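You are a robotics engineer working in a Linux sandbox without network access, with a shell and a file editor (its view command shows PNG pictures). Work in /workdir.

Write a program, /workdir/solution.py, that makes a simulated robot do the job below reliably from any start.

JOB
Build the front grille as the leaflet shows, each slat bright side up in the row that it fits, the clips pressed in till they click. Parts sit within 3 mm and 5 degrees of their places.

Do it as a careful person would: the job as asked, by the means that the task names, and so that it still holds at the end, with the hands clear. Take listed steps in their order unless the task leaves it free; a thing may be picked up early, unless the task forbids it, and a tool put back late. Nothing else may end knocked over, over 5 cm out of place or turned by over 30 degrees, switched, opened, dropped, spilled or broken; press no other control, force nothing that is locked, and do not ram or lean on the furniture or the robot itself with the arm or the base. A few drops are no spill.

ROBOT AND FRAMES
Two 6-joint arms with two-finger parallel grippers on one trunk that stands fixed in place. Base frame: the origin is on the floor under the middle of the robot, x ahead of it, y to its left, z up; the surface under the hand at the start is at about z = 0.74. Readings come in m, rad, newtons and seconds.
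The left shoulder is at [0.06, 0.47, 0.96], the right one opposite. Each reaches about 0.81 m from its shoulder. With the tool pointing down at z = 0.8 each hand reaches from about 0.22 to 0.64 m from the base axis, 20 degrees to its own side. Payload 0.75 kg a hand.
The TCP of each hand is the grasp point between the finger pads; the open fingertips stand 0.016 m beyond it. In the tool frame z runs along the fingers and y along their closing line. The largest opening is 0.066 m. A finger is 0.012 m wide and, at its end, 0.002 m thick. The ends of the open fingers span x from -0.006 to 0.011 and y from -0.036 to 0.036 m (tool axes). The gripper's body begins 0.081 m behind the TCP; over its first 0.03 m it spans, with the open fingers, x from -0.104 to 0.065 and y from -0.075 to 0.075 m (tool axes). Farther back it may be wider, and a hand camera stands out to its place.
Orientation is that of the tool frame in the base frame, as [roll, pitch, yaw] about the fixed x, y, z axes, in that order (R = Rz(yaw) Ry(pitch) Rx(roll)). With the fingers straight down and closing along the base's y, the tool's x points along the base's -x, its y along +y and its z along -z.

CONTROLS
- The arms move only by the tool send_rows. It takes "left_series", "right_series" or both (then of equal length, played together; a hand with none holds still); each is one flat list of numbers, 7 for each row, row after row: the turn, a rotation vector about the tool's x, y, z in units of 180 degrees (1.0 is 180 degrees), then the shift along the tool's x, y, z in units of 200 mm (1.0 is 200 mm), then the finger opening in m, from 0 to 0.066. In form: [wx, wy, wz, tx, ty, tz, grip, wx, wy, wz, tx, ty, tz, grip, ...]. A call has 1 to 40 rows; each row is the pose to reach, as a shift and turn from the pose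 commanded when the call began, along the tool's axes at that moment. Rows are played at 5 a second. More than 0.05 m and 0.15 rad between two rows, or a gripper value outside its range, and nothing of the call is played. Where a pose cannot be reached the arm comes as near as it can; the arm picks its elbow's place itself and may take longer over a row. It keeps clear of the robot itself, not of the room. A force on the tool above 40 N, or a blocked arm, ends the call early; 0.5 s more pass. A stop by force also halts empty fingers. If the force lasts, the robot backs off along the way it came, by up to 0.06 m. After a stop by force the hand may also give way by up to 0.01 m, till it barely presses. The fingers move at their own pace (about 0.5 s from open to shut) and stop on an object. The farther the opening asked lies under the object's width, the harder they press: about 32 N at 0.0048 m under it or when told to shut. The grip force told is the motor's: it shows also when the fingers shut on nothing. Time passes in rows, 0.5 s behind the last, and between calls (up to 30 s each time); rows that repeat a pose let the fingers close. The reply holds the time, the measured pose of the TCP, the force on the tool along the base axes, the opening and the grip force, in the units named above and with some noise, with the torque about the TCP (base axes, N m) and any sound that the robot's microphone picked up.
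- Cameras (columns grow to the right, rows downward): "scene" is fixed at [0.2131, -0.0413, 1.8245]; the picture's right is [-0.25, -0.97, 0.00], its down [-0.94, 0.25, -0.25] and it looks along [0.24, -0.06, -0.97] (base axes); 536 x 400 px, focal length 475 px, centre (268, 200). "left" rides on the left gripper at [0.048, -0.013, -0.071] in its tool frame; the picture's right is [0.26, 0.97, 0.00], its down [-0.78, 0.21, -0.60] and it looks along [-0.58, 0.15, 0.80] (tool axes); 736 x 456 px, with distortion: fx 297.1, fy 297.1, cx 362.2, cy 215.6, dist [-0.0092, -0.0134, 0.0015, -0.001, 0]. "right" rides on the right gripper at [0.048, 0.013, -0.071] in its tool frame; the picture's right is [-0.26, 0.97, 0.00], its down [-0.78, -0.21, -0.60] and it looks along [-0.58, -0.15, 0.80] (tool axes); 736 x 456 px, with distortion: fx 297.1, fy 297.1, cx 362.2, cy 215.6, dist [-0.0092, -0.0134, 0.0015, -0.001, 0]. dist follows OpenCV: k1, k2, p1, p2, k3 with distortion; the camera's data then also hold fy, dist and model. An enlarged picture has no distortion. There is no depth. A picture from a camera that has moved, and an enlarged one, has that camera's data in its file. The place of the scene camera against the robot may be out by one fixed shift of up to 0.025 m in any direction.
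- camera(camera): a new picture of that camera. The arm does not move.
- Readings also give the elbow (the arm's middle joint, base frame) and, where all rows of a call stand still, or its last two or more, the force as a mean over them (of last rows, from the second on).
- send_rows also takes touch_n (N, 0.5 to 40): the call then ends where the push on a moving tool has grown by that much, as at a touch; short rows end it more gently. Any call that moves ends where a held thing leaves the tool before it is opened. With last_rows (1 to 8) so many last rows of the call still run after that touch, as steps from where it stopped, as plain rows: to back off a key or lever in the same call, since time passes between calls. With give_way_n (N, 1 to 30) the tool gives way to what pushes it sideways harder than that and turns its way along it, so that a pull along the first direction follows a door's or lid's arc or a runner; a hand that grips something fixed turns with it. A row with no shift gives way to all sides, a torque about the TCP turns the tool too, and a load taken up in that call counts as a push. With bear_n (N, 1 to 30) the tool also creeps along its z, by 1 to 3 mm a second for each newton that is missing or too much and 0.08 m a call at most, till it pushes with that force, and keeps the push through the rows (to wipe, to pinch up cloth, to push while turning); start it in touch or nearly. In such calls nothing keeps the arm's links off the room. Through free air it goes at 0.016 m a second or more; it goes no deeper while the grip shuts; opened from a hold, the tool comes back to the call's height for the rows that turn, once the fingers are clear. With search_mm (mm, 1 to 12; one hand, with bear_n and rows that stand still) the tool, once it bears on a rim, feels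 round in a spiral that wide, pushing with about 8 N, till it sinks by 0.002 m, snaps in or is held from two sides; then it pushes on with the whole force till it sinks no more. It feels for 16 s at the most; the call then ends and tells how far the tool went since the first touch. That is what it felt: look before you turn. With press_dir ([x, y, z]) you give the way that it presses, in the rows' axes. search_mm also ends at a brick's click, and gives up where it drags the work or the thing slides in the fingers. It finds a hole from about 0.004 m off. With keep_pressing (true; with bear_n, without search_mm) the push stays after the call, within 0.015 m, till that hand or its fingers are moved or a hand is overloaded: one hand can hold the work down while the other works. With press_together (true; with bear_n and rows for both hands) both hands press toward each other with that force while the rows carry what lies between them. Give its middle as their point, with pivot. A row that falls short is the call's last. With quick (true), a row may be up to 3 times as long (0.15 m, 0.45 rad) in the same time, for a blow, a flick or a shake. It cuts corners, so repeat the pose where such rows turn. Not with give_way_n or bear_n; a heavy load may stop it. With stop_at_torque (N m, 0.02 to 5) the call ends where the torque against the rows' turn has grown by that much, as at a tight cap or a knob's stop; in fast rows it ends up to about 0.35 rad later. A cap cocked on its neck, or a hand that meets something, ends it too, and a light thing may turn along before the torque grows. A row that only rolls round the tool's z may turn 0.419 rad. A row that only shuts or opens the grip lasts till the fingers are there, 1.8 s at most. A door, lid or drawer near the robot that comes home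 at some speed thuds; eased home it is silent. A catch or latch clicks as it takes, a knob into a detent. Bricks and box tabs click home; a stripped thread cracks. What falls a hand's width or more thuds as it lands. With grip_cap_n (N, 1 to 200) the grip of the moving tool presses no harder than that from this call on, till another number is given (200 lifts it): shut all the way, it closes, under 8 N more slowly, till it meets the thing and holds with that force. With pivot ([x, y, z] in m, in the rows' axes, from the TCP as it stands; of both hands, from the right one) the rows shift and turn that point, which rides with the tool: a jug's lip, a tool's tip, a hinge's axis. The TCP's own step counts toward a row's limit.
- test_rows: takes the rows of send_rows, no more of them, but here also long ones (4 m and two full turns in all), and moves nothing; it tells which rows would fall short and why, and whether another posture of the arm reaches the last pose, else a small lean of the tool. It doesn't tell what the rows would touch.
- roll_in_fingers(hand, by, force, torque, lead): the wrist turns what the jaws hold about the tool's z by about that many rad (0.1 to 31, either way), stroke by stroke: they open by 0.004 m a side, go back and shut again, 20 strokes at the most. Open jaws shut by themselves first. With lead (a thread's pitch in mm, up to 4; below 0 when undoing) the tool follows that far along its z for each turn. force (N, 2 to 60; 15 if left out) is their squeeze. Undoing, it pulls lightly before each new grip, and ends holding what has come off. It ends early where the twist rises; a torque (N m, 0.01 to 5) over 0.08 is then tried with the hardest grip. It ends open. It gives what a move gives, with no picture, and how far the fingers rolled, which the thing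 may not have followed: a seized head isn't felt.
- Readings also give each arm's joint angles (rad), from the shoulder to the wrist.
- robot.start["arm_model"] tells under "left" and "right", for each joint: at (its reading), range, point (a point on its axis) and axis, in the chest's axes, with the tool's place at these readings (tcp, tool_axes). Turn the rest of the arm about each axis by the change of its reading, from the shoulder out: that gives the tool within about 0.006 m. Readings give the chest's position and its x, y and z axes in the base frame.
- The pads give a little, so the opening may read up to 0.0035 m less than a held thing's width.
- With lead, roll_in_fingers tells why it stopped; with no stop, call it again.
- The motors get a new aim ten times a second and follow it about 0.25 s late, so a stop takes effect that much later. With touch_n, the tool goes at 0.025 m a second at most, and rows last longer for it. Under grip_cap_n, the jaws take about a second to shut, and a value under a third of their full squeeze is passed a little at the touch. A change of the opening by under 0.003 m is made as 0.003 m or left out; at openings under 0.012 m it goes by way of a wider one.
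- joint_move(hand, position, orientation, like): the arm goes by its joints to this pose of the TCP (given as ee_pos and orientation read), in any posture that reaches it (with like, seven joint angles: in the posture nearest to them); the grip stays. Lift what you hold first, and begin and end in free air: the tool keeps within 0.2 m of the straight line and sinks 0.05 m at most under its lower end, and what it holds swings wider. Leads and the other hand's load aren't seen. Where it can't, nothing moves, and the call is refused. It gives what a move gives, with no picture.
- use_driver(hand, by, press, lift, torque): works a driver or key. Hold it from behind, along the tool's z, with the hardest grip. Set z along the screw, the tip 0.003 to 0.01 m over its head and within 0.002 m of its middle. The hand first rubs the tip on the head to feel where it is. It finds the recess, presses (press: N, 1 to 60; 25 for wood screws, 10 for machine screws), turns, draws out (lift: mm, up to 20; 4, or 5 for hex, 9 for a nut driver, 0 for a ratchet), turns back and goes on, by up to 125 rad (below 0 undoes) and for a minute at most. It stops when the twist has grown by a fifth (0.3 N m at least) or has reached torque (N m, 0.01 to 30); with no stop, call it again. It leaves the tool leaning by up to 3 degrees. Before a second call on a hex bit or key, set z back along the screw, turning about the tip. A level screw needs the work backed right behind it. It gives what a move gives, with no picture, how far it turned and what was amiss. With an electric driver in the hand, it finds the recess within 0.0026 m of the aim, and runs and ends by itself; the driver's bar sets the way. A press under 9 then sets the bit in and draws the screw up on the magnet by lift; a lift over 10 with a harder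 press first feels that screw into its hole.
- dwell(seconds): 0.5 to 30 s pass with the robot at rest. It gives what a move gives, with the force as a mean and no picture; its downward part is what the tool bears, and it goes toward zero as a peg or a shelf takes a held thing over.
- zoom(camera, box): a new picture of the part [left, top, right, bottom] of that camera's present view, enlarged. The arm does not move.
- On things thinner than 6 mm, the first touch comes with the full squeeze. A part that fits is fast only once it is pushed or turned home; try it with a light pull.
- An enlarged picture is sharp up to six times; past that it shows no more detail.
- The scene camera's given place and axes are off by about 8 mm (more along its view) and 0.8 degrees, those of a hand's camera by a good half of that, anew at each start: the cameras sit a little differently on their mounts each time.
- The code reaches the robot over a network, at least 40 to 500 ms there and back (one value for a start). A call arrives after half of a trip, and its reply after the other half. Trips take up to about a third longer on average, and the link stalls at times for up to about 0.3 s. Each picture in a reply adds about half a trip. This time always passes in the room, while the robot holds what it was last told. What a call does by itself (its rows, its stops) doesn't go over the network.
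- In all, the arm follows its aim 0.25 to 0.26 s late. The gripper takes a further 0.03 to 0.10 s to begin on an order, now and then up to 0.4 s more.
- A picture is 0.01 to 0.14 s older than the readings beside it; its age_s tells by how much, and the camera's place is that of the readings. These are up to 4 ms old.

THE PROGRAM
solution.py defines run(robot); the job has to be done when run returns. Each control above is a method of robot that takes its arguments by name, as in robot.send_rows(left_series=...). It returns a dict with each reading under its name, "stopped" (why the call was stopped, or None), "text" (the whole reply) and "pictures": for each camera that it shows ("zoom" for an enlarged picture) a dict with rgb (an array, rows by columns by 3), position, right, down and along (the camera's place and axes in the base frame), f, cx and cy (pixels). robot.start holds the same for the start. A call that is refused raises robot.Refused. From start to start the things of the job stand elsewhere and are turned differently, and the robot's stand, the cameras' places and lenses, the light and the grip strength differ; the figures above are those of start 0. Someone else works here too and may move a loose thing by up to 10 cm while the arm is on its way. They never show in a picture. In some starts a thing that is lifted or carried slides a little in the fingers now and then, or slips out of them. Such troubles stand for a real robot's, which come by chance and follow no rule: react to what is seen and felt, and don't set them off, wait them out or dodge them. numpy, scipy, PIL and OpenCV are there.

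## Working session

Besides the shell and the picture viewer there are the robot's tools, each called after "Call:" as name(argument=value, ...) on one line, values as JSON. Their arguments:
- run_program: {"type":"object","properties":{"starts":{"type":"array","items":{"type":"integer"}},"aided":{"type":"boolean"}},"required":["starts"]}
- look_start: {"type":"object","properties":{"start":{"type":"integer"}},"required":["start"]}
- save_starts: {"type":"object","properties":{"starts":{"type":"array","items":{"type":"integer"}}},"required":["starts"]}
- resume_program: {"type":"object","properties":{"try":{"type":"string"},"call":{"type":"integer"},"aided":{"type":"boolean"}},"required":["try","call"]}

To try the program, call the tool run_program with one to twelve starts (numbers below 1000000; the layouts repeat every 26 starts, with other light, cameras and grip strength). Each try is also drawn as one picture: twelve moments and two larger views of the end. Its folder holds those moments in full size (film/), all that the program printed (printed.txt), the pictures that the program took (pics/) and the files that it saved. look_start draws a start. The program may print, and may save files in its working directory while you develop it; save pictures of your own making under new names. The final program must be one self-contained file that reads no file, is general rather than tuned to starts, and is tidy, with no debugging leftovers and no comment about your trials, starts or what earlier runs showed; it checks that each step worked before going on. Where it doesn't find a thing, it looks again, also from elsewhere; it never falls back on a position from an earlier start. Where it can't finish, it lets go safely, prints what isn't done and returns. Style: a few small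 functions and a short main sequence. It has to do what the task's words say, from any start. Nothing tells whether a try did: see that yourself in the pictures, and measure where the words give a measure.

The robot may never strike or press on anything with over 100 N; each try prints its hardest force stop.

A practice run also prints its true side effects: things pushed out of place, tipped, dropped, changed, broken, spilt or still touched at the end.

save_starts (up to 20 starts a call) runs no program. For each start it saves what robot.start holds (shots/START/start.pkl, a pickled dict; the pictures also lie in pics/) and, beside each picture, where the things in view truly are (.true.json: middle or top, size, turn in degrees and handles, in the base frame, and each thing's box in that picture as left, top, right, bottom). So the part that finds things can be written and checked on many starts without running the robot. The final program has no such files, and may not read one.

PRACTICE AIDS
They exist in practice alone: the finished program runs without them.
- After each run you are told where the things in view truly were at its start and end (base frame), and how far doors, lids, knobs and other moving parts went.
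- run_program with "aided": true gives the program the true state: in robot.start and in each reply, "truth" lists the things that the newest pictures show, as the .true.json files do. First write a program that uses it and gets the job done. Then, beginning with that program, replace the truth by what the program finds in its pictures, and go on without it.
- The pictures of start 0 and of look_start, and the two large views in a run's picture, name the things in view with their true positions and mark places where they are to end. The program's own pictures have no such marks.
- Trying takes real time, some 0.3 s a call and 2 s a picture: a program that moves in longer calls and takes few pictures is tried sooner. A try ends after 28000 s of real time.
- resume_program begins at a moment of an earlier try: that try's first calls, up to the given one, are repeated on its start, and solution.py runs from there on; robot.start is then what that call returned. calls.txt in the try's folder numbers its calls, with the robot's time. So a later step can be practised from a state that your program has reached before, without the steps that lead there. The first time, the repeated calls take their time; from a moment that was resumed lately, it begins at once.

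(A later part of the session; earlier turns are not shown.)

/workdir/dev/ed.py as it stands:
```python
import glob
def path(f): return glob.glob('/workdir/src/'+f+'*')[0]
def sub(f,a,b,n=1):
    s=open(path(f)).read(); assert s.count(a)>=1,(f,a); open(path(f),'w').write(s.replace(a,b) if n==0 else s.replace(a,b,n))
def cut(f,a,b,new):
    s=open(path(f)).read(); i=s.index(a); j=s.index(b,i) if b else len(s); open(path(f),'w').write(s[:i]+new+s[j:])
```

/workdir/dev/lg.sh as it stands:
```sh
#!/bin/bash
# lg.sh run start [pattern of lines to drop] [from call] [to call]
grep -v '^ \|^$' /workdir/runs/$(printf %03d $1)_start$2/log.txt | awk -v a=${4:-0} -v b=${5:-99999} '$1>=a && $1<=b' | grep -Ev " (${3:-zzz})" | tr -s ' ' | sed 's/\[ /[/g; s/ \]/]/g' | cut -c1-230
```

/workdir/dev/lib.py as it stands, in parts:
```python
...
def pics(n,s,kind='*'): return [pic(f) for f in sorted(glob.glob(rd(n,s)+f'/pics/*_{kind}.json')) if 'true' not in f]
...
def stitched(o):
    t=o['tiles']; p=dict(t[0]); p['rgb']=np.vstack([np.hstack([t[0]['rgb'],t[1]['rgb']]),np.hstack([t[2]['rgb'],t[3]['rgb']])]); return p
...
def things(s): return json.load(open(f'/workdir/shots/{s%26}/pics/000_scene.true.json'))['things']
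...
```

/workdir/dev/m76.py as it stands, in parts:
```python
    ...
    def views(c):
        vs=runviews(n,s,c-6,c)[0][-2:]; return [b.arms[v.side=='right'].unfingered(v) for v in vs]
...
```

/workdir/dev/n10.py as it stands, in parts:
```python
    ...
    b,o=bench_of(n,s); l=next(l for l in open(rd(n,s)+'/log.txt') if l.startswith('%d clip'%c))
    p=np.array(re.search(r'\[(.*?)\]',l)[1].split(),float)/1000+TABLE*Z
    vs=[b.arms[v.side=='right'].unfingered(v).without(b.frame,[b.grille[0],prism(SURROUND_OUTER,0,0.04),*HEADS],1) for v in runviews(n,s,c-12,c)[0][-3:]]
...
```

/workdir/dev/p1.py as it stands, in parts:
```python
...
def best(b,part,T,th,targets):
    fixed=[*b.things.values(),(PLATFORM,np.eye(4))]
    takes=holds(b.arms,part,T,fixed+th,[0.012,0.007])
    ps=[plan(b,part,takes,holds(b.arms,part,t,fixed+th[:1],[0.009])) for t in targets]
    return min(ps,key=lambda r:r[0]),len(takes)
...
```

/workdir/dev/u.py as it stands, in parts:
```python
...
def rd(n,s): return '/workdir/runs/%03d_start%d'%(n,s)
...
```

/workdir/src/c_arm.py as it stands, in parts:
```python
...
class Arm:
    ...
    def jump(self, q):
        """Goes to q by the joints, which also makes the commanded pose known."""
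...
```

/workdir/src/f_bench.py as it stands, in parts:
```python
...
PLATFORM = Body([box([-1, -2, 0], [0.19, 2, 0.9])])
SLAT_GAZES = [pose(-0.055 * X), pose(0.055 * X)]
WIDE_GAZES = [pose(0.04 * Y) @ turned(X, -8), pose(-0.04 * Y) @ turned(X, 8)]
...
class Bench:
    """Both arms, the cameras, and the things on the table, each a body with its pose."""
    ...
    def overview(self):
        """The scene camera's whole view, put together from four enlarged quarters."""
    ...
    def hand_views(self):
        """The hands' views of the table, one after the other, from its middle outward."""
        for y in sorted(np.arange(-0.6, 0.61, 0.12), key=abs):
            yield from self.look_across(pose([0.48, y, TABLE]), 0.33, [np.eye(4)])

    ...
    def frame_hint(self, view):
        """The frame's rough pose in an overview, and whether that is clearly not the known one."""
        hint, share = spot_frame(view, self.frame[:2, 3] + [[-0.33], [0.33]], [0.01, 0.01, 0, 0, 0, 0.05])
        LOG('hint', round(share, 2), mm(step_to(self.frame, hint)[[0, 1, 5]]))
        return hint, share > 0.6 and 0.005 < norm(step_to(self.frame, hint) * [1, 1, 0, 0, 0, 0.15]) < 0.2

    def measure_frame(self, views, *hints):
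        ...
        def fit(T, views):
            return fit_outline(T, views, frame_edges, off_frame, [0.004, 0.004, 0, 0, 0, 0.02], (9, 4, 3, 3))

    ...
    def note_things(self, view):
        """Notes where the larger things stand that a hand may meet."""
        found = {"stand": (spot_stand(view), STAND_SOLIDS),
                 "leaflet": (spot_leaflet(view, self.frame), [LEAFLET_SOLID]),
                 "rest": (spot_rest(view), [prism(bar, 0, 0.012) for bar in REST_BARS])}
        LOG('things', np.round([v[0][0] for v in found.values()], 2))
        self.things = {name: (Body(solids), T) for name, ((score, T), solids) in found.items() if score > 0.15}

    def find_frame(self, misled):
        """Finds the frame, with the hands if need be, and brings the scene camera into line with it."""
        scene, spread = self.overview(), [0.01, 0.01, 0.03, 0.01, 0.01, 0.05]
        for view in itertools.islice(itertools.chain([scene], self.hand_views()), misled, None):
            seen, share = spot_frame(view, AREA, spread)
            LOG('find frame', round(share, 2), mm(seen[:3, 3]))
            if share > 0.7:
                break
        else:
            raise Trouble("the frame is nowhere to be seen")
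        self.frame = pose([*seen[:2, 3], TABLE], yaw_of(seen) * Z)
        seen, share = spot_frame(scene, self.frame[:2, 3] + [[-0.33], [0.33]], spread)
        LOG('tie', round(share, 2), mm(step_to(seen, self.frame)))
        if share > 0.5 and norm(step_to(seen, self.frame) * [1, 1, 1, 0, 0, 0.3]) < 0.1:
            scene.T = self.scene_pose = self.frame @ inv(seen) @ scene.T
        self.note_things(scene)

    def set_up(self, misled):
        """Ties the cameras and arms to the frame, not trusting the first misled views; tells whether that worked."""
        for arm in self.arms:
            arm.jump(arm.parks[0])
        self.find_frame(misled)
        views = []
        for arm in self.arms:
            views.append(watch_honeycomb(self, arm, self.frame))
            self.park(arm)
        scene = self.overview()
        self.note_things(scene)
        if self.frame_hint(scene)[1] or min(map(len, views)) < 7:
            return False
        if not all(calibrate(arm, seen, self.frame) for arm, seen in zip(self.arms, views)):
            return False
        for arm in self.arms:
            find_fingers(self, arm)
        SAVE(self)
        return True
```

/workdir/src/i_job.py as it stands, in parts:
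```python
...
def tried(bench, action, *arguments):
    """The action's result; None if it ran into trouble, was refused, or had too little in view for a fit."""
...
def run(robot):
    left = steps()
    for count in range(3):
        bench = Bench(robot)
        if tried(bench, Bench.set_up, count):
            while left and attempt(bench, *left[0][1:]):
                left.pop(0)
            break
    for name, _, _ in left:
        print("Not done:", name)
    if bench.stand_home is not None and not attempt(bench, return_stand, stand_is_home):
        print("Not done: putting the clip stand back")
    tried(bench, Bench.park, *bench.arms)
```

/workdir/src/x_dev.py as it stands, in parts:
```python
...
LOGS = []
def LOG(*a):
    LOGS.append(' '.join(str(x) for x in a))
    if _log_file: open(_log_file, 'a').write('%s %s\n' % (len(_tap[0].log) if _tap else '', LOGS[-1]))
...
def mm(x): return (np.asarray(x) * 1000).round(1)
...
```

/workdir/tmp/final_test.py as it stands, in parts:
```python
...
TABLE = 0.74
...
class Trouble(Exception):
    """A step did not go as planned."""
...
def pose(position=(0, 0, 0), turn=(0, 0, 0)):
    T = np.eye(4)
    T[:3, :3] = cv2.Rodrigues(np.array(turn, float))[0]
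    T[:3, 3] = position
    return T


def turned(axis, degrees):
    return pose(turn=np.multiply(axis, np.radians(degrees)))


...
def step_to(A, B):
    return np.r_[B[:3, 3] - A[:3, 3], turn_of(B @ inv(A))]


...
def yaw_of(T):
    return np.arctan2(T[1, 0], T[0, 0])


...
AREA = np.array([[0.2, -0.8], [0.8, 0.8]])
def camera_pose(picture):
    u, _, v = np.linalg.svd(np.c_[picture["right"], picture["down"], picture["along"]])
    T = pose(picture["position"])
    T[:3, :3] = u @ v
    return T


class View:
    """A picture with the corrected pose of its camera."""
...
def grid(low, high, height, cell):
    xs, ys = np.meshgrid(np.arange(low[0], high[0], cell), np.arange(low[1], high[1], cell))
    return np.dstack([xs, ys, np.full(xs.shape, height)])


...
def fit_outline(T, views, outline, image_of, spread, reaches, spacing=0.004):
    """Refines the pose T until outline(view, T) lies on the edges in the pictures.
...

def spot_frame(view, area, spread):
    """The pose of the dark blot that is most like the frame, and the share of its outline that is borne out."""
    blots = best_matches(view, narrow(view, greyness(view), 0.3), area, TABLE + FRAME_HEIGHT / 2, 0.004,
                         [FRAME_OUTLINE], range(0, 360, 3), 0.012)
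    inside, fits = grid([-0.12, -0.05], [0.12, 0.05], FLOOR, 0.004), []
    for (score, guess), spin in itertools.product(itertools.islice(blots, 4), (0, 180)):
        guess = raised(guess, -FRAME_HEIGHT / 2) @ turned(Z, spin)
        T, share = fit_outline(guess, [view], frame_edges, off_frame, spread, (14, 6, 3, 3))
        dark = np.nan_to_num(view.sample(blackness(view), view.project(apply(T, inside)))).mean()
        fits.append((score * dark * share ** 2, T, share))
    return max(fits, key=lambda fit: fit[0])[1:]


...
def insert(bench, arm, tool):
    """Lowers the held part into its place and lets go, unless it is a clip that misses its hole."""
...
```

Call:
run_program(starts=[1084,3025,49,3009,3000])

```text
start 1084: the program ran to its end; ended at 539 s after 287 calls; force stops 0; side effects: none; picture: runs/076_start1084/film.png
truly, at the start (base frame, m): grille frame middle [0.398, 0.045, 0.755], turned -88.0 degrees; shortest grille slat middle [0.433, 0.332, 0.76], turned 7.0 degrees; short grille slat middle [0.418, 0.451, 0.76], turned 7.0 degrees; medium grille slat middle [0.531, 0.276, 0.745], turned -175.0 degrees; long grille slat middle [0.428, 0.372, 0.76], turned 7.0 degrees; longest grille slat middle [0.423, 0.411, 0.76], turned 7.0 degrees; grille surround middle [0.479, -0.412, 0.747], turned -10.0 degrees; push clip middle [0.572, 0.075, 0.752], turned -23.0 degrees; push clip middle [0.573, 0.038, 0.766], turned -78.0 degrees; push clip middle [0.585, 0.004, 0.752], turned -153.0 degrees; push clip middle [0.595, -0.07, 0.766], turned -78.0 degrees; slat rest middle [0.428, 0.372, 0.746], turned 7.0 degrees; clip stand middle [0.578, 0.011, 0.757], turned -78.0 degrees
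truly, at the end (base frame, m): grille frame middle [0.398, 0.045, 0.755], turned -88.0 degrees; shortest grille slat middle [0.433, 0.332, 0.76], turned 7.0 degrees; short grille slat middle [0.418, 0.451, 0.76], turned 7.0 degrees; medium grille slat middle [0.531, 0.276, 0.745], turned -175.0 degrees; long grille slat middle [0.428, 0.372, 0.76], turned 7.0 degrees; longest grille slat middle [0.423, 0.411, 0.76], turned 7.0 degrees; grille surround middle [0.479, -0.412, 0.747], turned -10.0 degrees; push clip middle [0.572, 0.075, 0.752], turned -23.0 degrees; slat rest middle [0.428, 0.372, 0.746], turned 7.0 degrees
1 True [np.float64(1.5), np.float64(-2.3)] ['leaflet', 'rest', 'stand'] [385.5  51.1]
2 True [np.float64(1.5), np.float64(-2.3)] ['leaflet', 'rest', 'stand'] [397.5  39.5]
0 True [np.float64(1.5), np.float64(-2.3)] ['leaflet', 'rest', 'stand'] [398.   63.2]

start 3025: the program ran to its end; ended at 436 s after 240 calls; force stops 0; side effects: none; picture: runs/076_start3025/film.png
truly, at the start (base frame, m): grille frame middle [0.367, 0.008, 0.755], turned -91.0 degrees; shortest grille slat middle [0.456, 0.327, 0.76], turned 9.0 degrees; short grille slat middle [0.436, 0.465, 0.756], turned -178.0 degrees; medium grille slat middle [0.463, 0.288, 0.76], turned 9.0 degrees; long grille slat middle [0.449, 0.367, 0.76], turned 9.0 degrees; longest grille slat middle [0.443, 0.406, 0.76], turned 9.0 degrees; grille surround middle [0.463, -0.355, 0.747], turned 175.0 degrees; push clip middle [0.541, 0.1, 0.747], turned -32.0 degrees; push clip middle [0.552, -0.015, 0.766], turned -96.0 degrees; push clip middle [0.546, -0.069, 0.766], turned -96.0 degrees; push clip middle [0.541, -0.124, 0.766], turned -96.0 degrees;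 slat rest middle [0.449, 0.367, 0.746], turned 9.0 degrees; clip stand middle [0.549, -0.042, 0.757], turned -96.0 degrees
truly, at the end (base frame, m): grille frame middle [0.367, 0.008, 0.755], turned -91.0 degrees; shortest grille slat middle [0.456, 0.327, 0.76], turned 9.0 degrees; short grille slat middle [0.436, 0.465, 0.756], turned -178.0 degrees; medium grille slat middle [0.463, 0.288, 0.76], turned 9.0 degrees; long grille slat middle [0.449, 0.367, 0.76], turned 9.0 degrees; longest grille slat middle [0.443, 0.406, 0.76], turned 9.0 degrees; grille surround middle [0.463, -0.355, 0.747], turned 175.0 degrees; push clip middle [0.541, 0.1, 0.747], turned -32.0 degrees; push clip middle [0.552, -0.015, 0.766], turned -96.0 degrees; push clip middle [0.546, -0.069, 0.766], turned -96.0 degrees; push clip middle [0.541, -0.124, 0.766], turned -96.0 degrees; slat rest middle [0.449, 0.367, 0.746], turned 9.0 degrees
1 True [np.float64(2.3), np.float64(-1.5)] ['leaflet', 'rest', 'stand'] [360.7   0.5]
Setback: the right hand cannot look at the frame
2 None [np.float64(2.3), np.float64(-1.5)] ['leaflet', 'rest', 'stand'] [439.3 403. ]
0 True [np.float64(2.3), np.float64(-1.5)] ['leaflet', 'rest', 'stand'] [364.7  -2.5]

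start 49: the program ran to its end; ended at 524 s after 289 calls; force stops 0; side effects: none; picture: runs/076_start49/film.png
truly, at the start (base frame, m): grille frame middle [0.399, -0.071, 0.755], turned -94.0 degrees; shortest grille slat middle [0.505, 0.248, 0.76], turned 21.0 degrees; short grille slat middle [0.518, 0.434, 0.748], turned -180.0 degrees; medium grille slat middle [0.519, 0.211, 0.76], turned 21.0 degrees; long grille slat middle [0.553, 0.308, 0.76], turned -158.0 degrees; longest grille slat middle [0.476, 0.323, 0.76], turned 21.0 degrees; grille surround middle [0.538, -0.495, 0.747], turned 15.0 degrees; push clip middle [0.63, -0.12, 0.749], turned -135.0 degrees; push clip middle [0.621, -0.192, 0.747], turned -122.0 degrees; clip stand middle [0.599, -0.018, 0.757], turned -70.0 degrees
truly, at the end (base frame, m): grille frame middle [0.399, -0.071, 0.755], turned -94.0 degrees; shortest grille slat middle [0.505, 0.248, 0.76], turned 21.0 degrees; short grille slat middle [0.518, 0.434, 0.748], turned -180.0 degrees; medium grille slat middle [0.519, 0.211, 0.76], turned 21.0 degrees; long grille slat middle [0.553, 0.308, 0.76], turned -158.0 degrees; longest grille slat middle [0.476, 0.323, 0.76], turned 21.0 degrees; grille surround middle [0.538, -0.495, 0.747], turned 15.0 degrees; push clip middle [0.621, -0.192, 0.747], turned -122.0 degrees; slat rest middle [0.491, 0.285, 0.746], turned 21.0 degrees
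1 True [np.float64(1.5), np.float64(-2.3)] ['leaflet', 'rest', 'stand'] [399.4 -73. ]
2 True [np.float64(1.5), np.float64(-2.3)] ['leaflet', 'rest', 'stand'] [399.9 -73.4]
0 True [np.float64(1.5), np.float64(-2.3)] ['leaflet', 'rest', 'stand'] [394.6 -91.6]

start 3009: the program ran to its end; ended at 480 s after 240 calls; force stops 0; side effects: none; picture: runs/076_start3009/film.png
truly, at the start (base frame, m): grille frame middle [0.395, -0.036, 0.755], turned -88.0 degrees; shortest grille slat middle [0.416, 0.271, 0.76], turned -4.0 degrees; short grille slat middle [0.425, 0.391, 0.76], turned -4.0 degrees; medium grille slat middle [0.413, 0.231, 0.76], turned -4.0 degrees; long grille slat middle [0.419, 0.311, 0.76], turned -4.0 degrees; longest grille slat middle [0.422, 0.351, 0.76], turned -4.0 degrees; grille surround middle [0.454, -0.472, 0.747], turned -135.0 degrees; push clip middle [0.579, 0.095, 0.752], turned 100.0 degrees; push clip middle [0.589, 0.031, 0.766], turned -69.0 degrees; push clip middle [0.609, -0.02, 0.766], turned -69.0 degrees; push clip middle [0.629, -0.071, 0.766], turned -69.0 degrees; slat rest middle [0.419, 0.311, 0.746], turned -4.0 degrees; clip stand middle [0.599, 0.006, 0.757], turned -69.0 degrees
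truly, at the end (base frame, m): grille frame middle [0.395, -0.036, 0.755], turned -88.0 degrees; shortest grille slat middle [0.416, 0.271, 0.76], turned -4.0 degrees; short grille slat middle [0.425, 0.391, 0.76], turned -4.0 degrees; medium grille slat middle [0.413, 0.231, 0.76], turned -4.0 degrees; long grille slat middle [0.419, 0.311, 0.76], turned -4.0 degrees; longest grille slat middle [0.422, 0.351, 0.76], turned -4.0 degrees; grille surround middle [0.454, -0.472, 0.747], turned -135.0 degrees; slat rest middle [0.419, 0.311, 0.746], turned -4.0 degrees
1 True [np.float64(1.5), np.float64(-2.3)] ['leaflet', 'stand'] [383.6 -26. ]
Setback: the right hand cannot look at the frame
2 None [np.float64(1.5), np.float64(-2.3)] ['leaflet', 'stand'] [412.3 320.3]
0 True [np.float64(1.5), np.float64(-2.3)] ['leaflet', 'stand'] [402.3 -46.9]

start 3000: the program ran to its end; ended at 548 s after 281 calls; force stops 0; side effects: none; picture: runs/076_start3000/film.png
truly, at the start (base frame, m): grille frame middle [0.385, 0.045, 0.755], turned -81.0 degrees; shortest grille slat middle [0.477, 0.347, 0.76], turned -6.0 degrees; short grille slat middle [0.43, 0.524, 0.748], turned 2.0 degrees; medium grille slat middle [0.473, 0.308, 0.76], turned -6.0 degrees; long grille slat middle [0.481, 0.387, 0.76], turned -6.0 degrees; longest grille slat middle [0.485, 0.427, 0.76], turned -6.0 degrees; grille surround middle [0.476, -0.414, 0.747], turned 11.0 degrees; push clip middle [0.599, 0.155, 0.747], turned 83.0 degrees; push clip middle [0.603, 0.054, 0.752], turned -178.0 degrees; push clip middle [0.613, -0.018, 0.766], turned -86.0 degrees; push clip middle [0.617, -0.073, 0.766], turned -86.0 degrees; slat rest middle [0.481, 0.387, 0.746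], turned -6.0 degrees
truly, at the end (base frame, m): grille frame middle [0.385, 0.045, 0.755], turned -81.0 degrees; shortest grille slat middle [0.477, 0.347, 0.76], turned -6.0 degrees; short grille slat middle [0.43, 0.524, 0.748], turned 2.0 degrees; medium grille slat middle [0.473, 0.308, 0.76], turned -6.0 degrees; long grille slat middle [0.481, 0.387, 0.76], turned -6.0 degrees; longest grille slat middle [0.485, 0.427, 0.76], turned -6.0 degrees; grille surround middle [0.476, -0.414, 0.747], turned 11.0 degrees; push clip middle [0.599, 0.155, 0.747], turned 83.0 degrees; push clip middle [0.603, 0.054, 0.752], turned -178.0 degrees; push clip middle [0.613, -0.018, 0.766], turned -86.0 degrees; push clip middle [0.617, -0.073, 0.766], turned -86.0 degrees; slat rest middle [0.481, 0.387, 0.746], turned -6.0 degrees
1 True [np.float64(1.5), np.float64(-1.5)] ['leaflet', 'rest', 'stand'] [387.7  43. ]
2 True [np.float64(1.5), np.float64(-1.5)] ['leaflet', 'rest', 'stand'] [357.3  48.3]
0 True [np.float64(1.5), np.float64(-1.5)] ['leaflet', 'rest', 'stand'] [388.1  50.5]
```

```bash
cd /workdir; for s in 1084 3025 49 3009 3000; do echo == $s; dev/lg.sh 71 $s 'fingers' | cut -c1-110; done
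```

```text
== 1084
== 3025
== 49
== 3009
== 3000grep: /workdir/runs/071_start1084/log.txt: No such file or directory
grep: /workdir/runs/071_start3025/log.txt: No such file or directory
grep: /workdir/runs/071_start49/log.txt: No such file or directory
grep: /workdir/runs/071_start3009/log.txt: No such file or directory
grep: /workdir/runs/071_start3000/log.txt: No such file or directory
```

```bash
cd /workdir && for s in 1084 3025 49 3009 3000; do echo == $s; dev/lg.sh 76 $s 'fingers|calibrated|things|hint' | cut -c1-110 | tr '\n' ';'; echo; done; grep -h calibrated runs/076*/log.txt | tr -d '[]' | awk '{m=0;for(i=5;i<=NF;i++)if($i>m)m=$i; printf "%s/%s ",$4,m}'
```

```text
== 1084
10 find frame 0.98 [385.5 51.1 739.1];10 tie 0.98 [-12.5 -12.1 6.5 3. -1.7 -3.3];111 find frame 1.0 [397.5 39.5 736.9];111 tie 0.97 [-0.4 -23.5 6.4 3.5 -2. -50.3];201 find frame 0.98 [398. 63.2 733.5];201 tie 0.98 [-0. -0. 6.6 3.3 -1.7 -0.];
== 3025
11 find frame 0.99 [360.7 0.5 744.2];11 tie 0.77 [-4. 3.2 -2.3 7.8 -8.3 8.];110 find frame 0.3 [218.4 -48.7 706.5];115 find frame 0.76 [439.3 403. 690.];115 tie 0.41 [-2.5 101.5 -17.7 -219.2 -117.5 -2993.7];149 TROUBLE the right hand cannot look at the frame ;156 find frame 0.76 [364.7 -2.5 742.4];156 tie 0.76 [0. -0. -2.4 7.9 -8.5 0.];
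== 49
10 find frame 0.62 [397.9 -47. 722.7];15 find frame 0.99 [399.4 -73. 741.8];15 tie 0.39 [35.5 159.8 -11.2 -5.1 -37.6 41.6];114 find frame 0.99 [399.9 -73.4 741.4];114 tie 0.93 [5.4 18.2 6.6 -2.9 -15.3 42.7];205 find frame 0.9 [394.6 -91.6 733.4];205 tie 0.9 [0.1 0.1 6.5 -3.2 -15.2 0.1];
== 3009
10 find frame 0.99 [383.6 -26. 747.3];10 tie 1.0 [-18.7 20.9 -22.4 7.8 6.2 -38.];109 find frame 0.64 [395. 12. 730.6];114 find frame 0.78 [412.3 320.3 749.3];114 tie 0.62 [-124.4 -175.1 120.6 -21.4 225.2 3129.7];148 TROUBLE the right hand cannot look at the frame ;155 find frame 1.0 [402.3 -46.9 762.4];155 tie 1.0 [-0. -0. -22.4 7.7 6.4 -0.];
== 3000
9 find frame 0.99 [387.7 43. 735.6];9 tie 1.0 [-0.4 -7.6 -14.6 -2.7 2. 74.3];106 find frame 0.77 [357.3 48.3 731.];106 tie 1.0 [-30.8 -2.2 -14.5 -3. 2.4 -18.6];196 find frame 1.0 [388.1 50.5 754.5];196 tie 1.0 [-0. -0. -14.5 -2.6 2.1 0.];
11/2.1 11/2.6 11/2.5 11/1.8 11/2. 11/1.9 11/1.9 11/3.7 11/1.9 11/4.3 11/1.9 11/3.8 11/5.8 11/1.2 11/2.9 11/1.5 11/1.3 11/1.7 11/1.5 11/2.1 11/2.3 11/1.7 11/1.4 11/2.4 11/2.1 11/1.7 
```

```bash
cd /workdir && python3 - <<'E'
import sys; sys.path.insert(0,'dev')
from ed import sub
s=open('src/f_bench.py').read()
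a=s.index('    def find_frame(self, misled):'); b=s.index('        views = []\n        for arm in self.arms:\n            views.append(watch')
s=s[:a]+'''    def find_frame(self, views):
        """Takes the frame's place from the first of the views that shows it clearly, else from the best."""
        found = []
        for view in views:
            found.append(spot_frame(view, AREA, CAMERA_ERROR))
            LOG('find frame', round(found[-1][1], 2), mm(found[-1][0][:3, 3]))
            if found[-1][1] > 0.85:
                break
        seen, share = max(found, key=lambda option: option[1])
        if share < 0.55:
            raise Trouble("the frame is nowhere to be seen")
        self.frame = pose([*seen[:2, 3], TABLE], yaw_of(seen) * Z)

    def align_scene(self, scene):
        """Corrects the scene camera's pose so that it sees the frame in its known place."""
        guesses = [pose(shift) @ self.frame for shift in grid([-0.045] * 2, [0.05] * 2, 0, 0.015).reshape(-1, 3)]
        seen, share = max((fit_frame(T, [scene], CAMERA_ERROR) for T in guesses), key=lambda option: option[1])
        LOG('tie', round(share, 2), mm(step_to(seen, self.frame)))
        if share > 0.5:
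            scene.T = self.scene_pose = self.frame @ inv(seen) @ scene.T

    def set_up(self, trust_scene):
        """Ties the scene camera and both arms to the frame; tells whether that worked."""
        for arm in self.arms:
            arm.jump(arm.parks[0])
        scene = self.overview()
        self.find_frame(itertools.chain([scene] if trust_scene else [], self.hand_views()))
        self.align_scene(scene)
        self.note_things(scene)
'''+s[b:]
open('src/f_bench.py','w').write(s)
sub('f','''SLAT_GAZES =''','''CAMERA_ERROR = [0.01, 0.01, 0.03, 0.01, 0.01, 0.05]
SLAT_GAZES =''')
sub('f','''        return hint, share > 0.6 and 0.005''','''        clear = share > max(0.6, fit_frame(self.frame, [view], np.zeros(6), [3])[1] + 0.1)
        return hint, clear and 0.005''')
sub('f','''fit_outline(T, views, frame_edges, off_frame, [0.004, 0.004, 0, 0, 0, 0.02], (9, 4, 3, 3))''','''fit_frame(T, views, [0.004, 0.004, 0, 0, 0, 0.02], (9, 4, 3, 3))''')
sub('e','''def spot_frame(view''','''def fit_frame(T, views, spread, reaches=(14, 6, 3, 3)):
    return fit_outline(T, views, frame_edges, off_frame, spread, reaches)


def spot_frame(view''')
sub('e','fit_outline(guess, [view], frame_edges, off_frame, spread, (14, 6, 3, 3))','fit_frame(guess, [view], spread)')
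sub('i','''    for count in range(3):
        bench = Bench(robot)
        if tried(bench, Bench.set_up, count):''','''    for trust_scene in (True, False, True):
        bench = Bench(robot)
        if tried(bench, Bench.set_up, trust_scene):''')
E
cat > dev/n14.py <<'E'
from lib import *
import re
for n,s in [(76,49),(76,3025),(76,1084),(76,3009),(70,1079),(70,1090),(68,1055),(68,1064),(69,1074),(65,1039)]:
    P=[p for p in pics(n,s,'zoom')][:4]; b=Bench.__new__(Bench)
    T0=camera_pose(pics(n,s,'scene')[0]); scene=View(stitched({'tiles':P}),T0)
    l=[l for l in open(rd(n,s)+'/log.txt') if 'find frame' in l and float(l.split()[3])>0.7][0]
    xy=np.array(re.search(r'\[(.*?)\]',l)[1].split(),float)[:2]/1000
    yaw=[t for t in things(s) if 'frame' in t['name']][0]
    b.frame=pose([*xy,TABLE])@turned(Z,yaw['turn'] if 'turn' in yaw else yaw['turned']); b.scene_pose=T0
    t=time.time(); b.align_scene(scene); t=time.time()-t; h=b.frame_hint(scene)[1]; a=LOGS[-2:]
    F=b.frame; res=[]
    for d in ([0.008,0,0],[0,0.02,0],[0.05,-0.06,0]):
        b.frame=pose(d)@F; res.append(bool(b.frame_hint(scene)[1]))
    print(n,s,'%.1fs'%t,re.sub(' +',' ',str(a)),h,res)
E
cd dev; python3 n14.py; cd ..; dev/lg.sh 70 1080 'things|around|hint|surround|SEATED|head|low|settle|grip|stand|frame' 480 1560 | cut -c1-110 | awk '!/hardness \[\]/' | head -110
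```

```text
493 clip 0.98 0.67 [572.6 106.9 8.4] [-0.3 -0.92 0.24]
493 clip 0.61 0.27 [579.6 118.8 5.2] [0.65 0.75 -0.16]
493 hardness [4.7]
493 plan 23.8 l [-3.9 0. 5.9] 103 c14.8 0.029; r [0. 0. -0.5] 0 c0.0 None; r [0. 0. -0.5] 0 c0.0 0.026;
502 miss [1.9 -0.5 -0.6] 1.4
504 closed left 16.4 17.0 [0.8 0.9 1. -2.5 -4.2 -4.2]
509 held 0.73 0.56 [0.4 0.3] 2 [1.6 1.4]
509 plan 8.5 l [-2.9 -0. 4.5] 104 c0.0 None; r [0. 0. -0.5] 0 c0.0 None; r [0. 0. -0.5] 0 c0.0 0.026;
518 miss [-0.2 -0. 0.5] 0.4
520 closed right 16.4 17.0 [-1.7 0.5 -1.2 -3. -3.9 -0.5]
526 held 0.72 0.55 [0.1 1.6] 0 [3. 1.2]
526 plan 0.0 r [-1.6 -0. -0.1] 0 c0.0 None; r [-1.6 -0. -0.1] 0 c0.0 0.026;
568 press 10.0 [1.8 -0.7 -1.7] [0.6, -2.7, 17.6] [-2.6 0.] [0. 0. -1.] 1
569 ===== clip 3 0
591 clip 0.93 0.64 [571.6 -39.2 14.] [0.74 0.64 0.22]
591 hardness [6.9]
591 plan 25.3 r [2.8 0. -17.8] 113 c17.3 0.019; l [0. 0. -0.5] 0 c0.0 None; l [0. 0. -0.5] 0 c0.0 0.026;
600 miss [-0.9 -0.2 -0.7] 1.1
602 closed right 6.6 6.6 [2. 0.4 -0.6 0.5 1.7 7.6]
604 TROUBLE the clip is askew in the fingers 
623 ===== clip 3 1
644 clip 0.99 0.74 [497.2 -308.7 8.3] [0.73 0.64 0.23]
644 clip 0.68 0.26 [487.4 -319.4 10.9] [-0.06 0.05 -1.]
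644 hardness [0.6]
644 plan 9.8 r [3.2 0. 2.6] 53 c5.4 0.029; r [3.2 0. 2.6] 53 c4.4 0.026;
653 miss [-0.5 2. -1.5] 2.1
658 miss [0.2 -1.2 -1.6] 1.8
660 closed right 16.4 17.0 [1.9 -0.7 -0.4 -3.1 2.4 -0.3]
665 held 0.73 0.59 [0.3 -0.3] 0 [-2.4 0.2]
665 plan 4.4 r [5.1 0. 4.] 53 c0.0 None; r [5.1 0. 4.] 53 c4.4 0.026;
709 press 14.0 [-0.3 -0.6 -1.4] [-1.2, 0.4, 15.8] [0. 0.2] [0. -0. -1.] 1
710 ===== clip 4 0
733 clip 0.64 0.23 [822.4 297.6 -0.7] [-0.35 0.69 0.63]
733 clip 0.62 0.32 [802. 313.6 26.1] [-0.35 0.6 0.72]
743 clip 0.88 0.62 [619.8 -127.8 14.1] [-0.23 -0.95 0.21]
743 hardness [18.9]
743 shifts 12.7 [0. -180.] 16.9 None 17.0 [0. -100.] 19.6 [0. 100.] [18.9]
752 miss [0.8 -2. 0.9] 1.4
753 pinched 15.7
756 dragged 15.7 [-1.8 -0.6 -0.5]
770 ===== clip 4 1
791 clip 0.88 0.6 [622.2 -306.5 13.7] [-0.24 -0.94 0.24]
791 hardness [16.1]
803 clip 0.64 0.21 [816.3 308. 9.1] [0.22 -0.95 0.2]
803 hardness [16.1]
803 plan 47.2 r [2.7 0. 2.] 42 c43.9 0.029; r [2.7 0. 2.] 42 c3.3 0.026;
813 miss [-1.2 -1.9 -5.7] 4.5
818 miss [-2.3 -0.2 -5.8] 3.9
823 miss [-2. -1.8 -5.5] 4.1
828 miss [0.8 1.4 -0.8] 1.8
830 closed right 0.0 17.0 [4.1 4.7 -0.6 2.9 1.4 -5.8]
832 TROUBLE the fingers did not get hold of the part 
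844 ===== clip 4 2
877 clip 0.65 0.21 [816.9 312.4 5.4] [0.22 -0.97 0.08]
877 clip 0.61 0.22 [800.3 313.7 26.5] [0. 0. 1.]
884 blot 0.8 [138.2 1.]
893 fallen -0.0 [425.3 -187. 51.7] [-0.98 0.13 -0.12]
893 blot 0.72 [144.8 28.]
902 fallen 0.11 [442. -225.5 9.6] [-0.88 0.36 -0.33]
902 blot 0.66 [-145.2 25.]
912 fallen 0.09 [379.7 114.4 9.7] [-0.92 -0.33 -0.21]
949 clip 0.63 0.21 [816.1 304.1 8.4] [-0.24 0.72 0.65]
963 clip 0.7 0.27 [414.9 129.8 23.9] [-0.45 -0.16 0.88]
963 clip 0.63 0.3 [392.6 117. 1.6] [-0.88 -0.47 0.11]
1010 TROUBLE no clip is to be seen 
1023 ===== clip 4 3
1056 clip 0.66 0.23 [816.8 302.4 7.2] [-0.36 0.49 0.79]
1056 clip 0.61 0.23 [805.5 310.5 20.3] [0. 0. 1.]
1063 blot 0.83 [138.2 1.]
1072 fallen 0.11 [410.9 -221.9 8.8] [0.91 0.13 -0.4]
1072 blot 0.76 [144.8 28.]
1081 fallen 0.11 [434.5 -225.5 11.8] [0.98 0.1 -0.17]
1081 blot 0.66 [-145.5 26.]
1091 fallen 0.06 [368.1 112.7 13.7] [0.87 0.49 0.11]
1119 clip 0.63 0.2 [820.1 306.4 1.4] [0.13 -0.98 0.18]
1133 clip 0.66 0.23 [409.3 121.8 -13.8] [-0.87 -0.28 0.4]
1133 clip 0.63 0.26 [393.5 122.6 9.8] [-0.93 -0.32 0.18]
1161 TROUBLE no clip is to be seen 
1174 ===== clip 4 4
1197 clip 0.65 0.21 [817.7 302.4 5.8] [-0.34 0.64 0.69]
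1197 clip 0.61 0.27 [802.8 312.1 24.5] [-0.35 0.54 0.76]
1197 clip 0.61 0.19 [819.6 322. 2.] [0.34 0.93 -0.12]
1213 blot 0.76 [138.2 1.]
1223 fallen -0.05 [416.9 -193.1 40.6] [0.97 0.06 0.23]
1223 blot 0.73 [144.8 28.]
1232 fallen 0.12 [438.9 -225.1 9.4] [0.95 0.12 -0.28]
1232 blot 0.73 [-139.4 2.]
1242 fallen 0.09 [343.9 104.4 33.1] [0.91 0.21 -0.36]
1293 clip 0.71 0.29 [411.3 128.4 13.4] [0.5 -0.11 -0.86]
1293 clip 0.66 0.31 [381.1 120.7 16.5] [-0.02 -0.29 -0.96]
1314 clip 0.64 0.21 [818.7 301.9 4.1] [-0.23 0.84 0.49]
1314 clip 0.61 0.29 [811.4 321.1 6.5] [-0.08 -1. 0.01]
1327 clip 0.9 0.57 [647.8 -296.2 13.3] [-0.09 -0.97 0.23]
1327 hardness [15.1]
1327 plan 46.1 r [2.7 0. 2.] 42 c42.8 0.024; r [2.7 0. 2.] 42 c3.3 0.026;
1336 miss [-1.3 1.8 -3.] 3.0
1341 miss [0.3 -0.2 -3.1] 2.9
1346 miss [-3.6 2.9 -3.1] 3.9
1351 miss [-2.3 2.7 -2.8] 3.5
1353 closed right 0.0 17.0 [3.2 -10.3 4.7 29.1 1. -7.6]
1355 TROUBLE the fingers did not get hold of the part 
1367 ===== clip 4 5
1388 clip 1.0 0.69 [673.2 -293.7 12.3] [-0.54 -0.71 0.45]
1388 clip 0.76 0.25 [678.9 -280.4 1.] [0.69 -0.66 -0.28]
1388 hardness [20.7]
1400 clip 0.62 0.24 [815.4 302.3 11.5] [-0.36 0.69 0.63]
1400 hardness [20.7]
1400 plan 58.7 r [0. 0. 1.1] 24 c57.8 0.032; r [0. 0. 1.1] 24 c0.9 0.026;
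1410 miss [0.2 1.1 -0.2] 1.1
1412 closed right 17.8 17.0 [-1. 1.1 -0.6 -3.4 -1.1 -2.9]Traceback (most recent call last):
  File "/workdir/dev/n14.py", line 9, in <module>
    b.frame=pose([*xy,TABLE])@turned(Z,yaw['turn'] if 'turn' in yaw else yaw['turned']); b.scene_pose=T0
                                                                         ~~~^^^^^^^^^^
KeyError: 'turned'
```

```bash
cd /workdir && ls && ls src dev && cat dev/n14.py && cat dev/lib.py && cat mk.sh
```

```text
dev
mk.sh
old
pics
runs
shots
solution.py
src
start0
tmp
dev:
aims.py
base0.py
c1.py
c2.py
c3.py
c4.py
c5.py
c6.py
c7.py
cal.pkl
cal2.pkl
cal3.pkl
cam0.py
cl.py
d32.pkl
drops.py
e1.py
e2.py
e3.py
e4.py
e5.py
e6.py
e7.py
e8.py
e9.py
ed.py
far.sh
final.py
fing0.py
h1.py
h2.py
hard0.pkl
hard1.pkl
kin0.py
kin1.py
kin2.py
lat0.py
lg.sh
lib.py
loc0.py
m1.py
m10.py
m11.py
m12.py
m13.py
m14.py
m15.py
m16.py
m17.py
m18.py
m19.py
m2.py
m20.py
m21.py
m22.py
m23.py
m24.py
m25.py
m26.py
m27.py
m28.py
m29.py
m3.py
m30.py
m31.py
m32.py
m33.py
m34.py
m35.py
m36.py
m37.py
m38.py
m39.py
m4.py
m40.py
m41.py
m42.py
m43.py
m44.py
m45.py
m46.py
m47.py
m48.py
m49.py
m5.py
m50.py
m51.py
m6.py
m7.py
m70.py
m71.py
m72.py
m73.py
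m74.py
m75.py
m76.py
m8.py
m9.py
mkres.py
n1.pkl
n1.py
n10.py
n11.py
n12.py
n13.py
n14.py
n2.py
n3.py
n4.py
n5.py
n6.pkl
n6.py
n7.py
n8.pkl
n8.py
n9.py
p1.py
p2.py
p3.py
p4.py
p5.py
p6.py
q1.py
q10.py
q11.py
q2.py
q3.py
q4.py
q5.py
q6.py
q7.py
q8.py
q9.py
r1.py
r2.py
r3.py
r4.py
r5.py
real.py
s0.py
s1.py
s10.py
s2.py
s3.py
s4.py
s5.py
s6.py
s7.py
s8.py
s9.py
sm.py
t1.py
t2.py
t3.py
u.py
v1.py
v2.py

src:
a_geometry.py
b_view.py
c_arm.py
d_calibrate.py
e_parts.py
f_bench.py
g_plan.py
h_hands.py
i_job.py
x_clips.py
x_dev.py
x_drop.py
x_far.py
x_full.py
x_hand.py
x_jam.py
x_look.py
x_noise.py
x_rec.py
x_rec1.py
x_rep.py
x_res.py
x_scene.py
x_setup.py
x_side.py
x_slat.py
x_sq.py
x_sur.py
x_survey.py
x_wig.py
from lib import *
import re
for n,s in [(76,49),(76,3025),(76,1084),(76,3009),(70,1079),(70,1090),(68,1055),(68,1064),(69,1074),(65,1039)]:
    P=[p for p in pics(n,s,'zoom')][:4]; b=Bench.__new__(Bench)
    T0=camera_pose(pics(n,s,'scene')[0]); scene=View(stitched({'tiles':P}),T0)
    l=[l for l in open(rd(n,s)+'/log.txt') if 'find frame' in l and float(l.split()[3])>0.7][0]
    xy=np.array(re.search(r'\[(.*?)\]',l)[1].split(),float)[:2]/1000
    yaw=[t for t in things(s) if 'frame' in t['name']][0]
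    b.frame=pose([*xy,TABLE])@turned(Z,yaw['turn'] if 'turn' in yaw else yaw['turned']); b.scene_pose=T0
    t=time.time(); b.align_scene(scene); t=time.time()-t; h=b.frame_hint(scene)[1]; a=LOGS[-2:]
    F=b.frame; res=[]
    for d in ([0.008,0,0],[0,0.02,0],[0.05,-0.06,0]):
        b.frame=pose(d)@F; res.append(bool(b.frame_hint(scene)[1]))
    print(n,s,'%.1fs'%t,re.sub(' +',' ',str(a)),h,res)
import glob,json,pickle,time,sys,os
for f in sorted(glob.glob('/workdir/src/[a-w]_*.py')): exec(compile(open(f).read(),f,'exec'))
exec(open('/workdir/src/x_dev.py').read())
from u import mont,gam,rd,ld
def pic(f):
    p=json.load(open(f)); p['rgb']=cv2.imread(f[:-4]+'png')[...,::-1].copy()
    for k in ('position','right','down','along','dist'):
        if k in p: p[k]=np.array(p[k],float)
    return p
def pics(n,s,kind='*'): return [pic(f) for f in sorted(glob.glob(rd(n,s)+f'/pics/*_{kind}.json')) if 'true' not in f]
class Fake:
    def __init__(s,start): s.start=pickle.load(open(f'/workdir/shots/{start%26}/start.pkl','rb')); s.queue=[]
    def camera(s,camera): return {'pictures':{camera:s.queue.pop(0)}}
    def zoom(s,camera,box): return {'pictures':{'zoom':s.queue.pop(0)}}
def asview(arm,p): arm.robot.queue=[p]; return arm.look()
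def draw(view,T,outline,im=None,col=(0,255,0),spacing=0.004):
    im=gam(np.nan_to_num(view.rgb)).copy() if im is None else im
    P,_=along(*outline(view,T),spacing)
    for u in view.project(apply(T,P)):
        if abs(u).max()<5000: cv2.circle(im,(int(round(u[0])),int(round(u[1]))),1,col,-1)
    return im
def stitched(o):
    t=o['tiles']; p=dict(t[0]); p['rgb']=np.vstack([np.hstack([t[0]['rgb'],t[1]['rgb']]),np.hstack([t[2]['rgb'],t[3]['rgb']])]); return p
def survey(s): return ld(15 if s<12 else 16,s,'out.pkl')
def things(s): return json.load(open(f'/workdir/shots/{s%26}/pics/000_scene.true.json'))['things']
def calarm(s,side,c):
    a=Arm(Fake(s),side); a.base,a.offsets,a.mount,a.tip=c['base'],c['offsets'],c['mount'],c['tip']; return a
def runarm(n,s,side,c):
    f=Fake(s); f.start['pictures'][side]=pics(n,s,side)[0]; a=Arm(f,side); a.base,a.offsets,a.mount,a.tip=c['base'],c['offsets'],c['mount'],c['tip']; return a
def runviews(n,s,lo=0,hi=99999,kinds=('left','right')):
    "calibrated hand views of a run, by call number"
    o=ld(n,s,'out.pkl'); files=sorted((f for f in glob.glob(rd(n,s)+'/pics/*.json') if 'true' not in f),key=lambda f:int(os.path.basename(f).split('_')[0]))
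    calls=[(i+1,e) for i,e in enumerate(o['log']) if e[0] in('camera','zoom')]; files=files[len(files)-len(calls):]; out=[]
    for (c,e),f in zip(calls,files):
        side=e[1]['camera']
        if lo<=c<=hi and side in kinds:
            p=pic(f)
            if side=='scene': v=View(p,o['scene'])
            else:
                a=calarm(s,side,o['cal'][side]); a.given_mount=o['given'][side] if 'given' in o else a.given_mount
                a.take(next(x[2] for x in o['log'][c-1::-1] if side+'_grip_width' in x[2])); v=asview(a,p); v.tool=v.T@inv(a.mount)
            v.call,v.side,v.pic=c,side,p; out.append(v)
    return out,o
def rect(v,T,lo,hi,z,cell):
    return np.nan_to_num(v.sample(v.rgb,v.project(apply(T,grid(lo,hi,z,cell)))))[::-1]
def bench_of(n,s):
    o=ld(n,s,'out.pkl'); b=Bench.__new__(Bench); b.arms=[calarm(s,side,o['cal'][side]) for side in ('left','right')]; b.frame=o['frame']
    b.things={k:(Body(v[0]),v[1]) for k,v in o.get('things',{}).items()}; b.grille=[prism(FRAME_OUTLINE,0,FRAME_HEIGHT)]; b.scene_pose=o['scene']
    for a in b.arms: a.goal=a.q=a.parked
    return b,o
#!/bin/bash
cd /workdir/src; cat [a-w]_*.py x_dev.py x_$1.py > ../solution.py; python3 -c "import ast;ast.parse(open('../solution.py').read())"
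```

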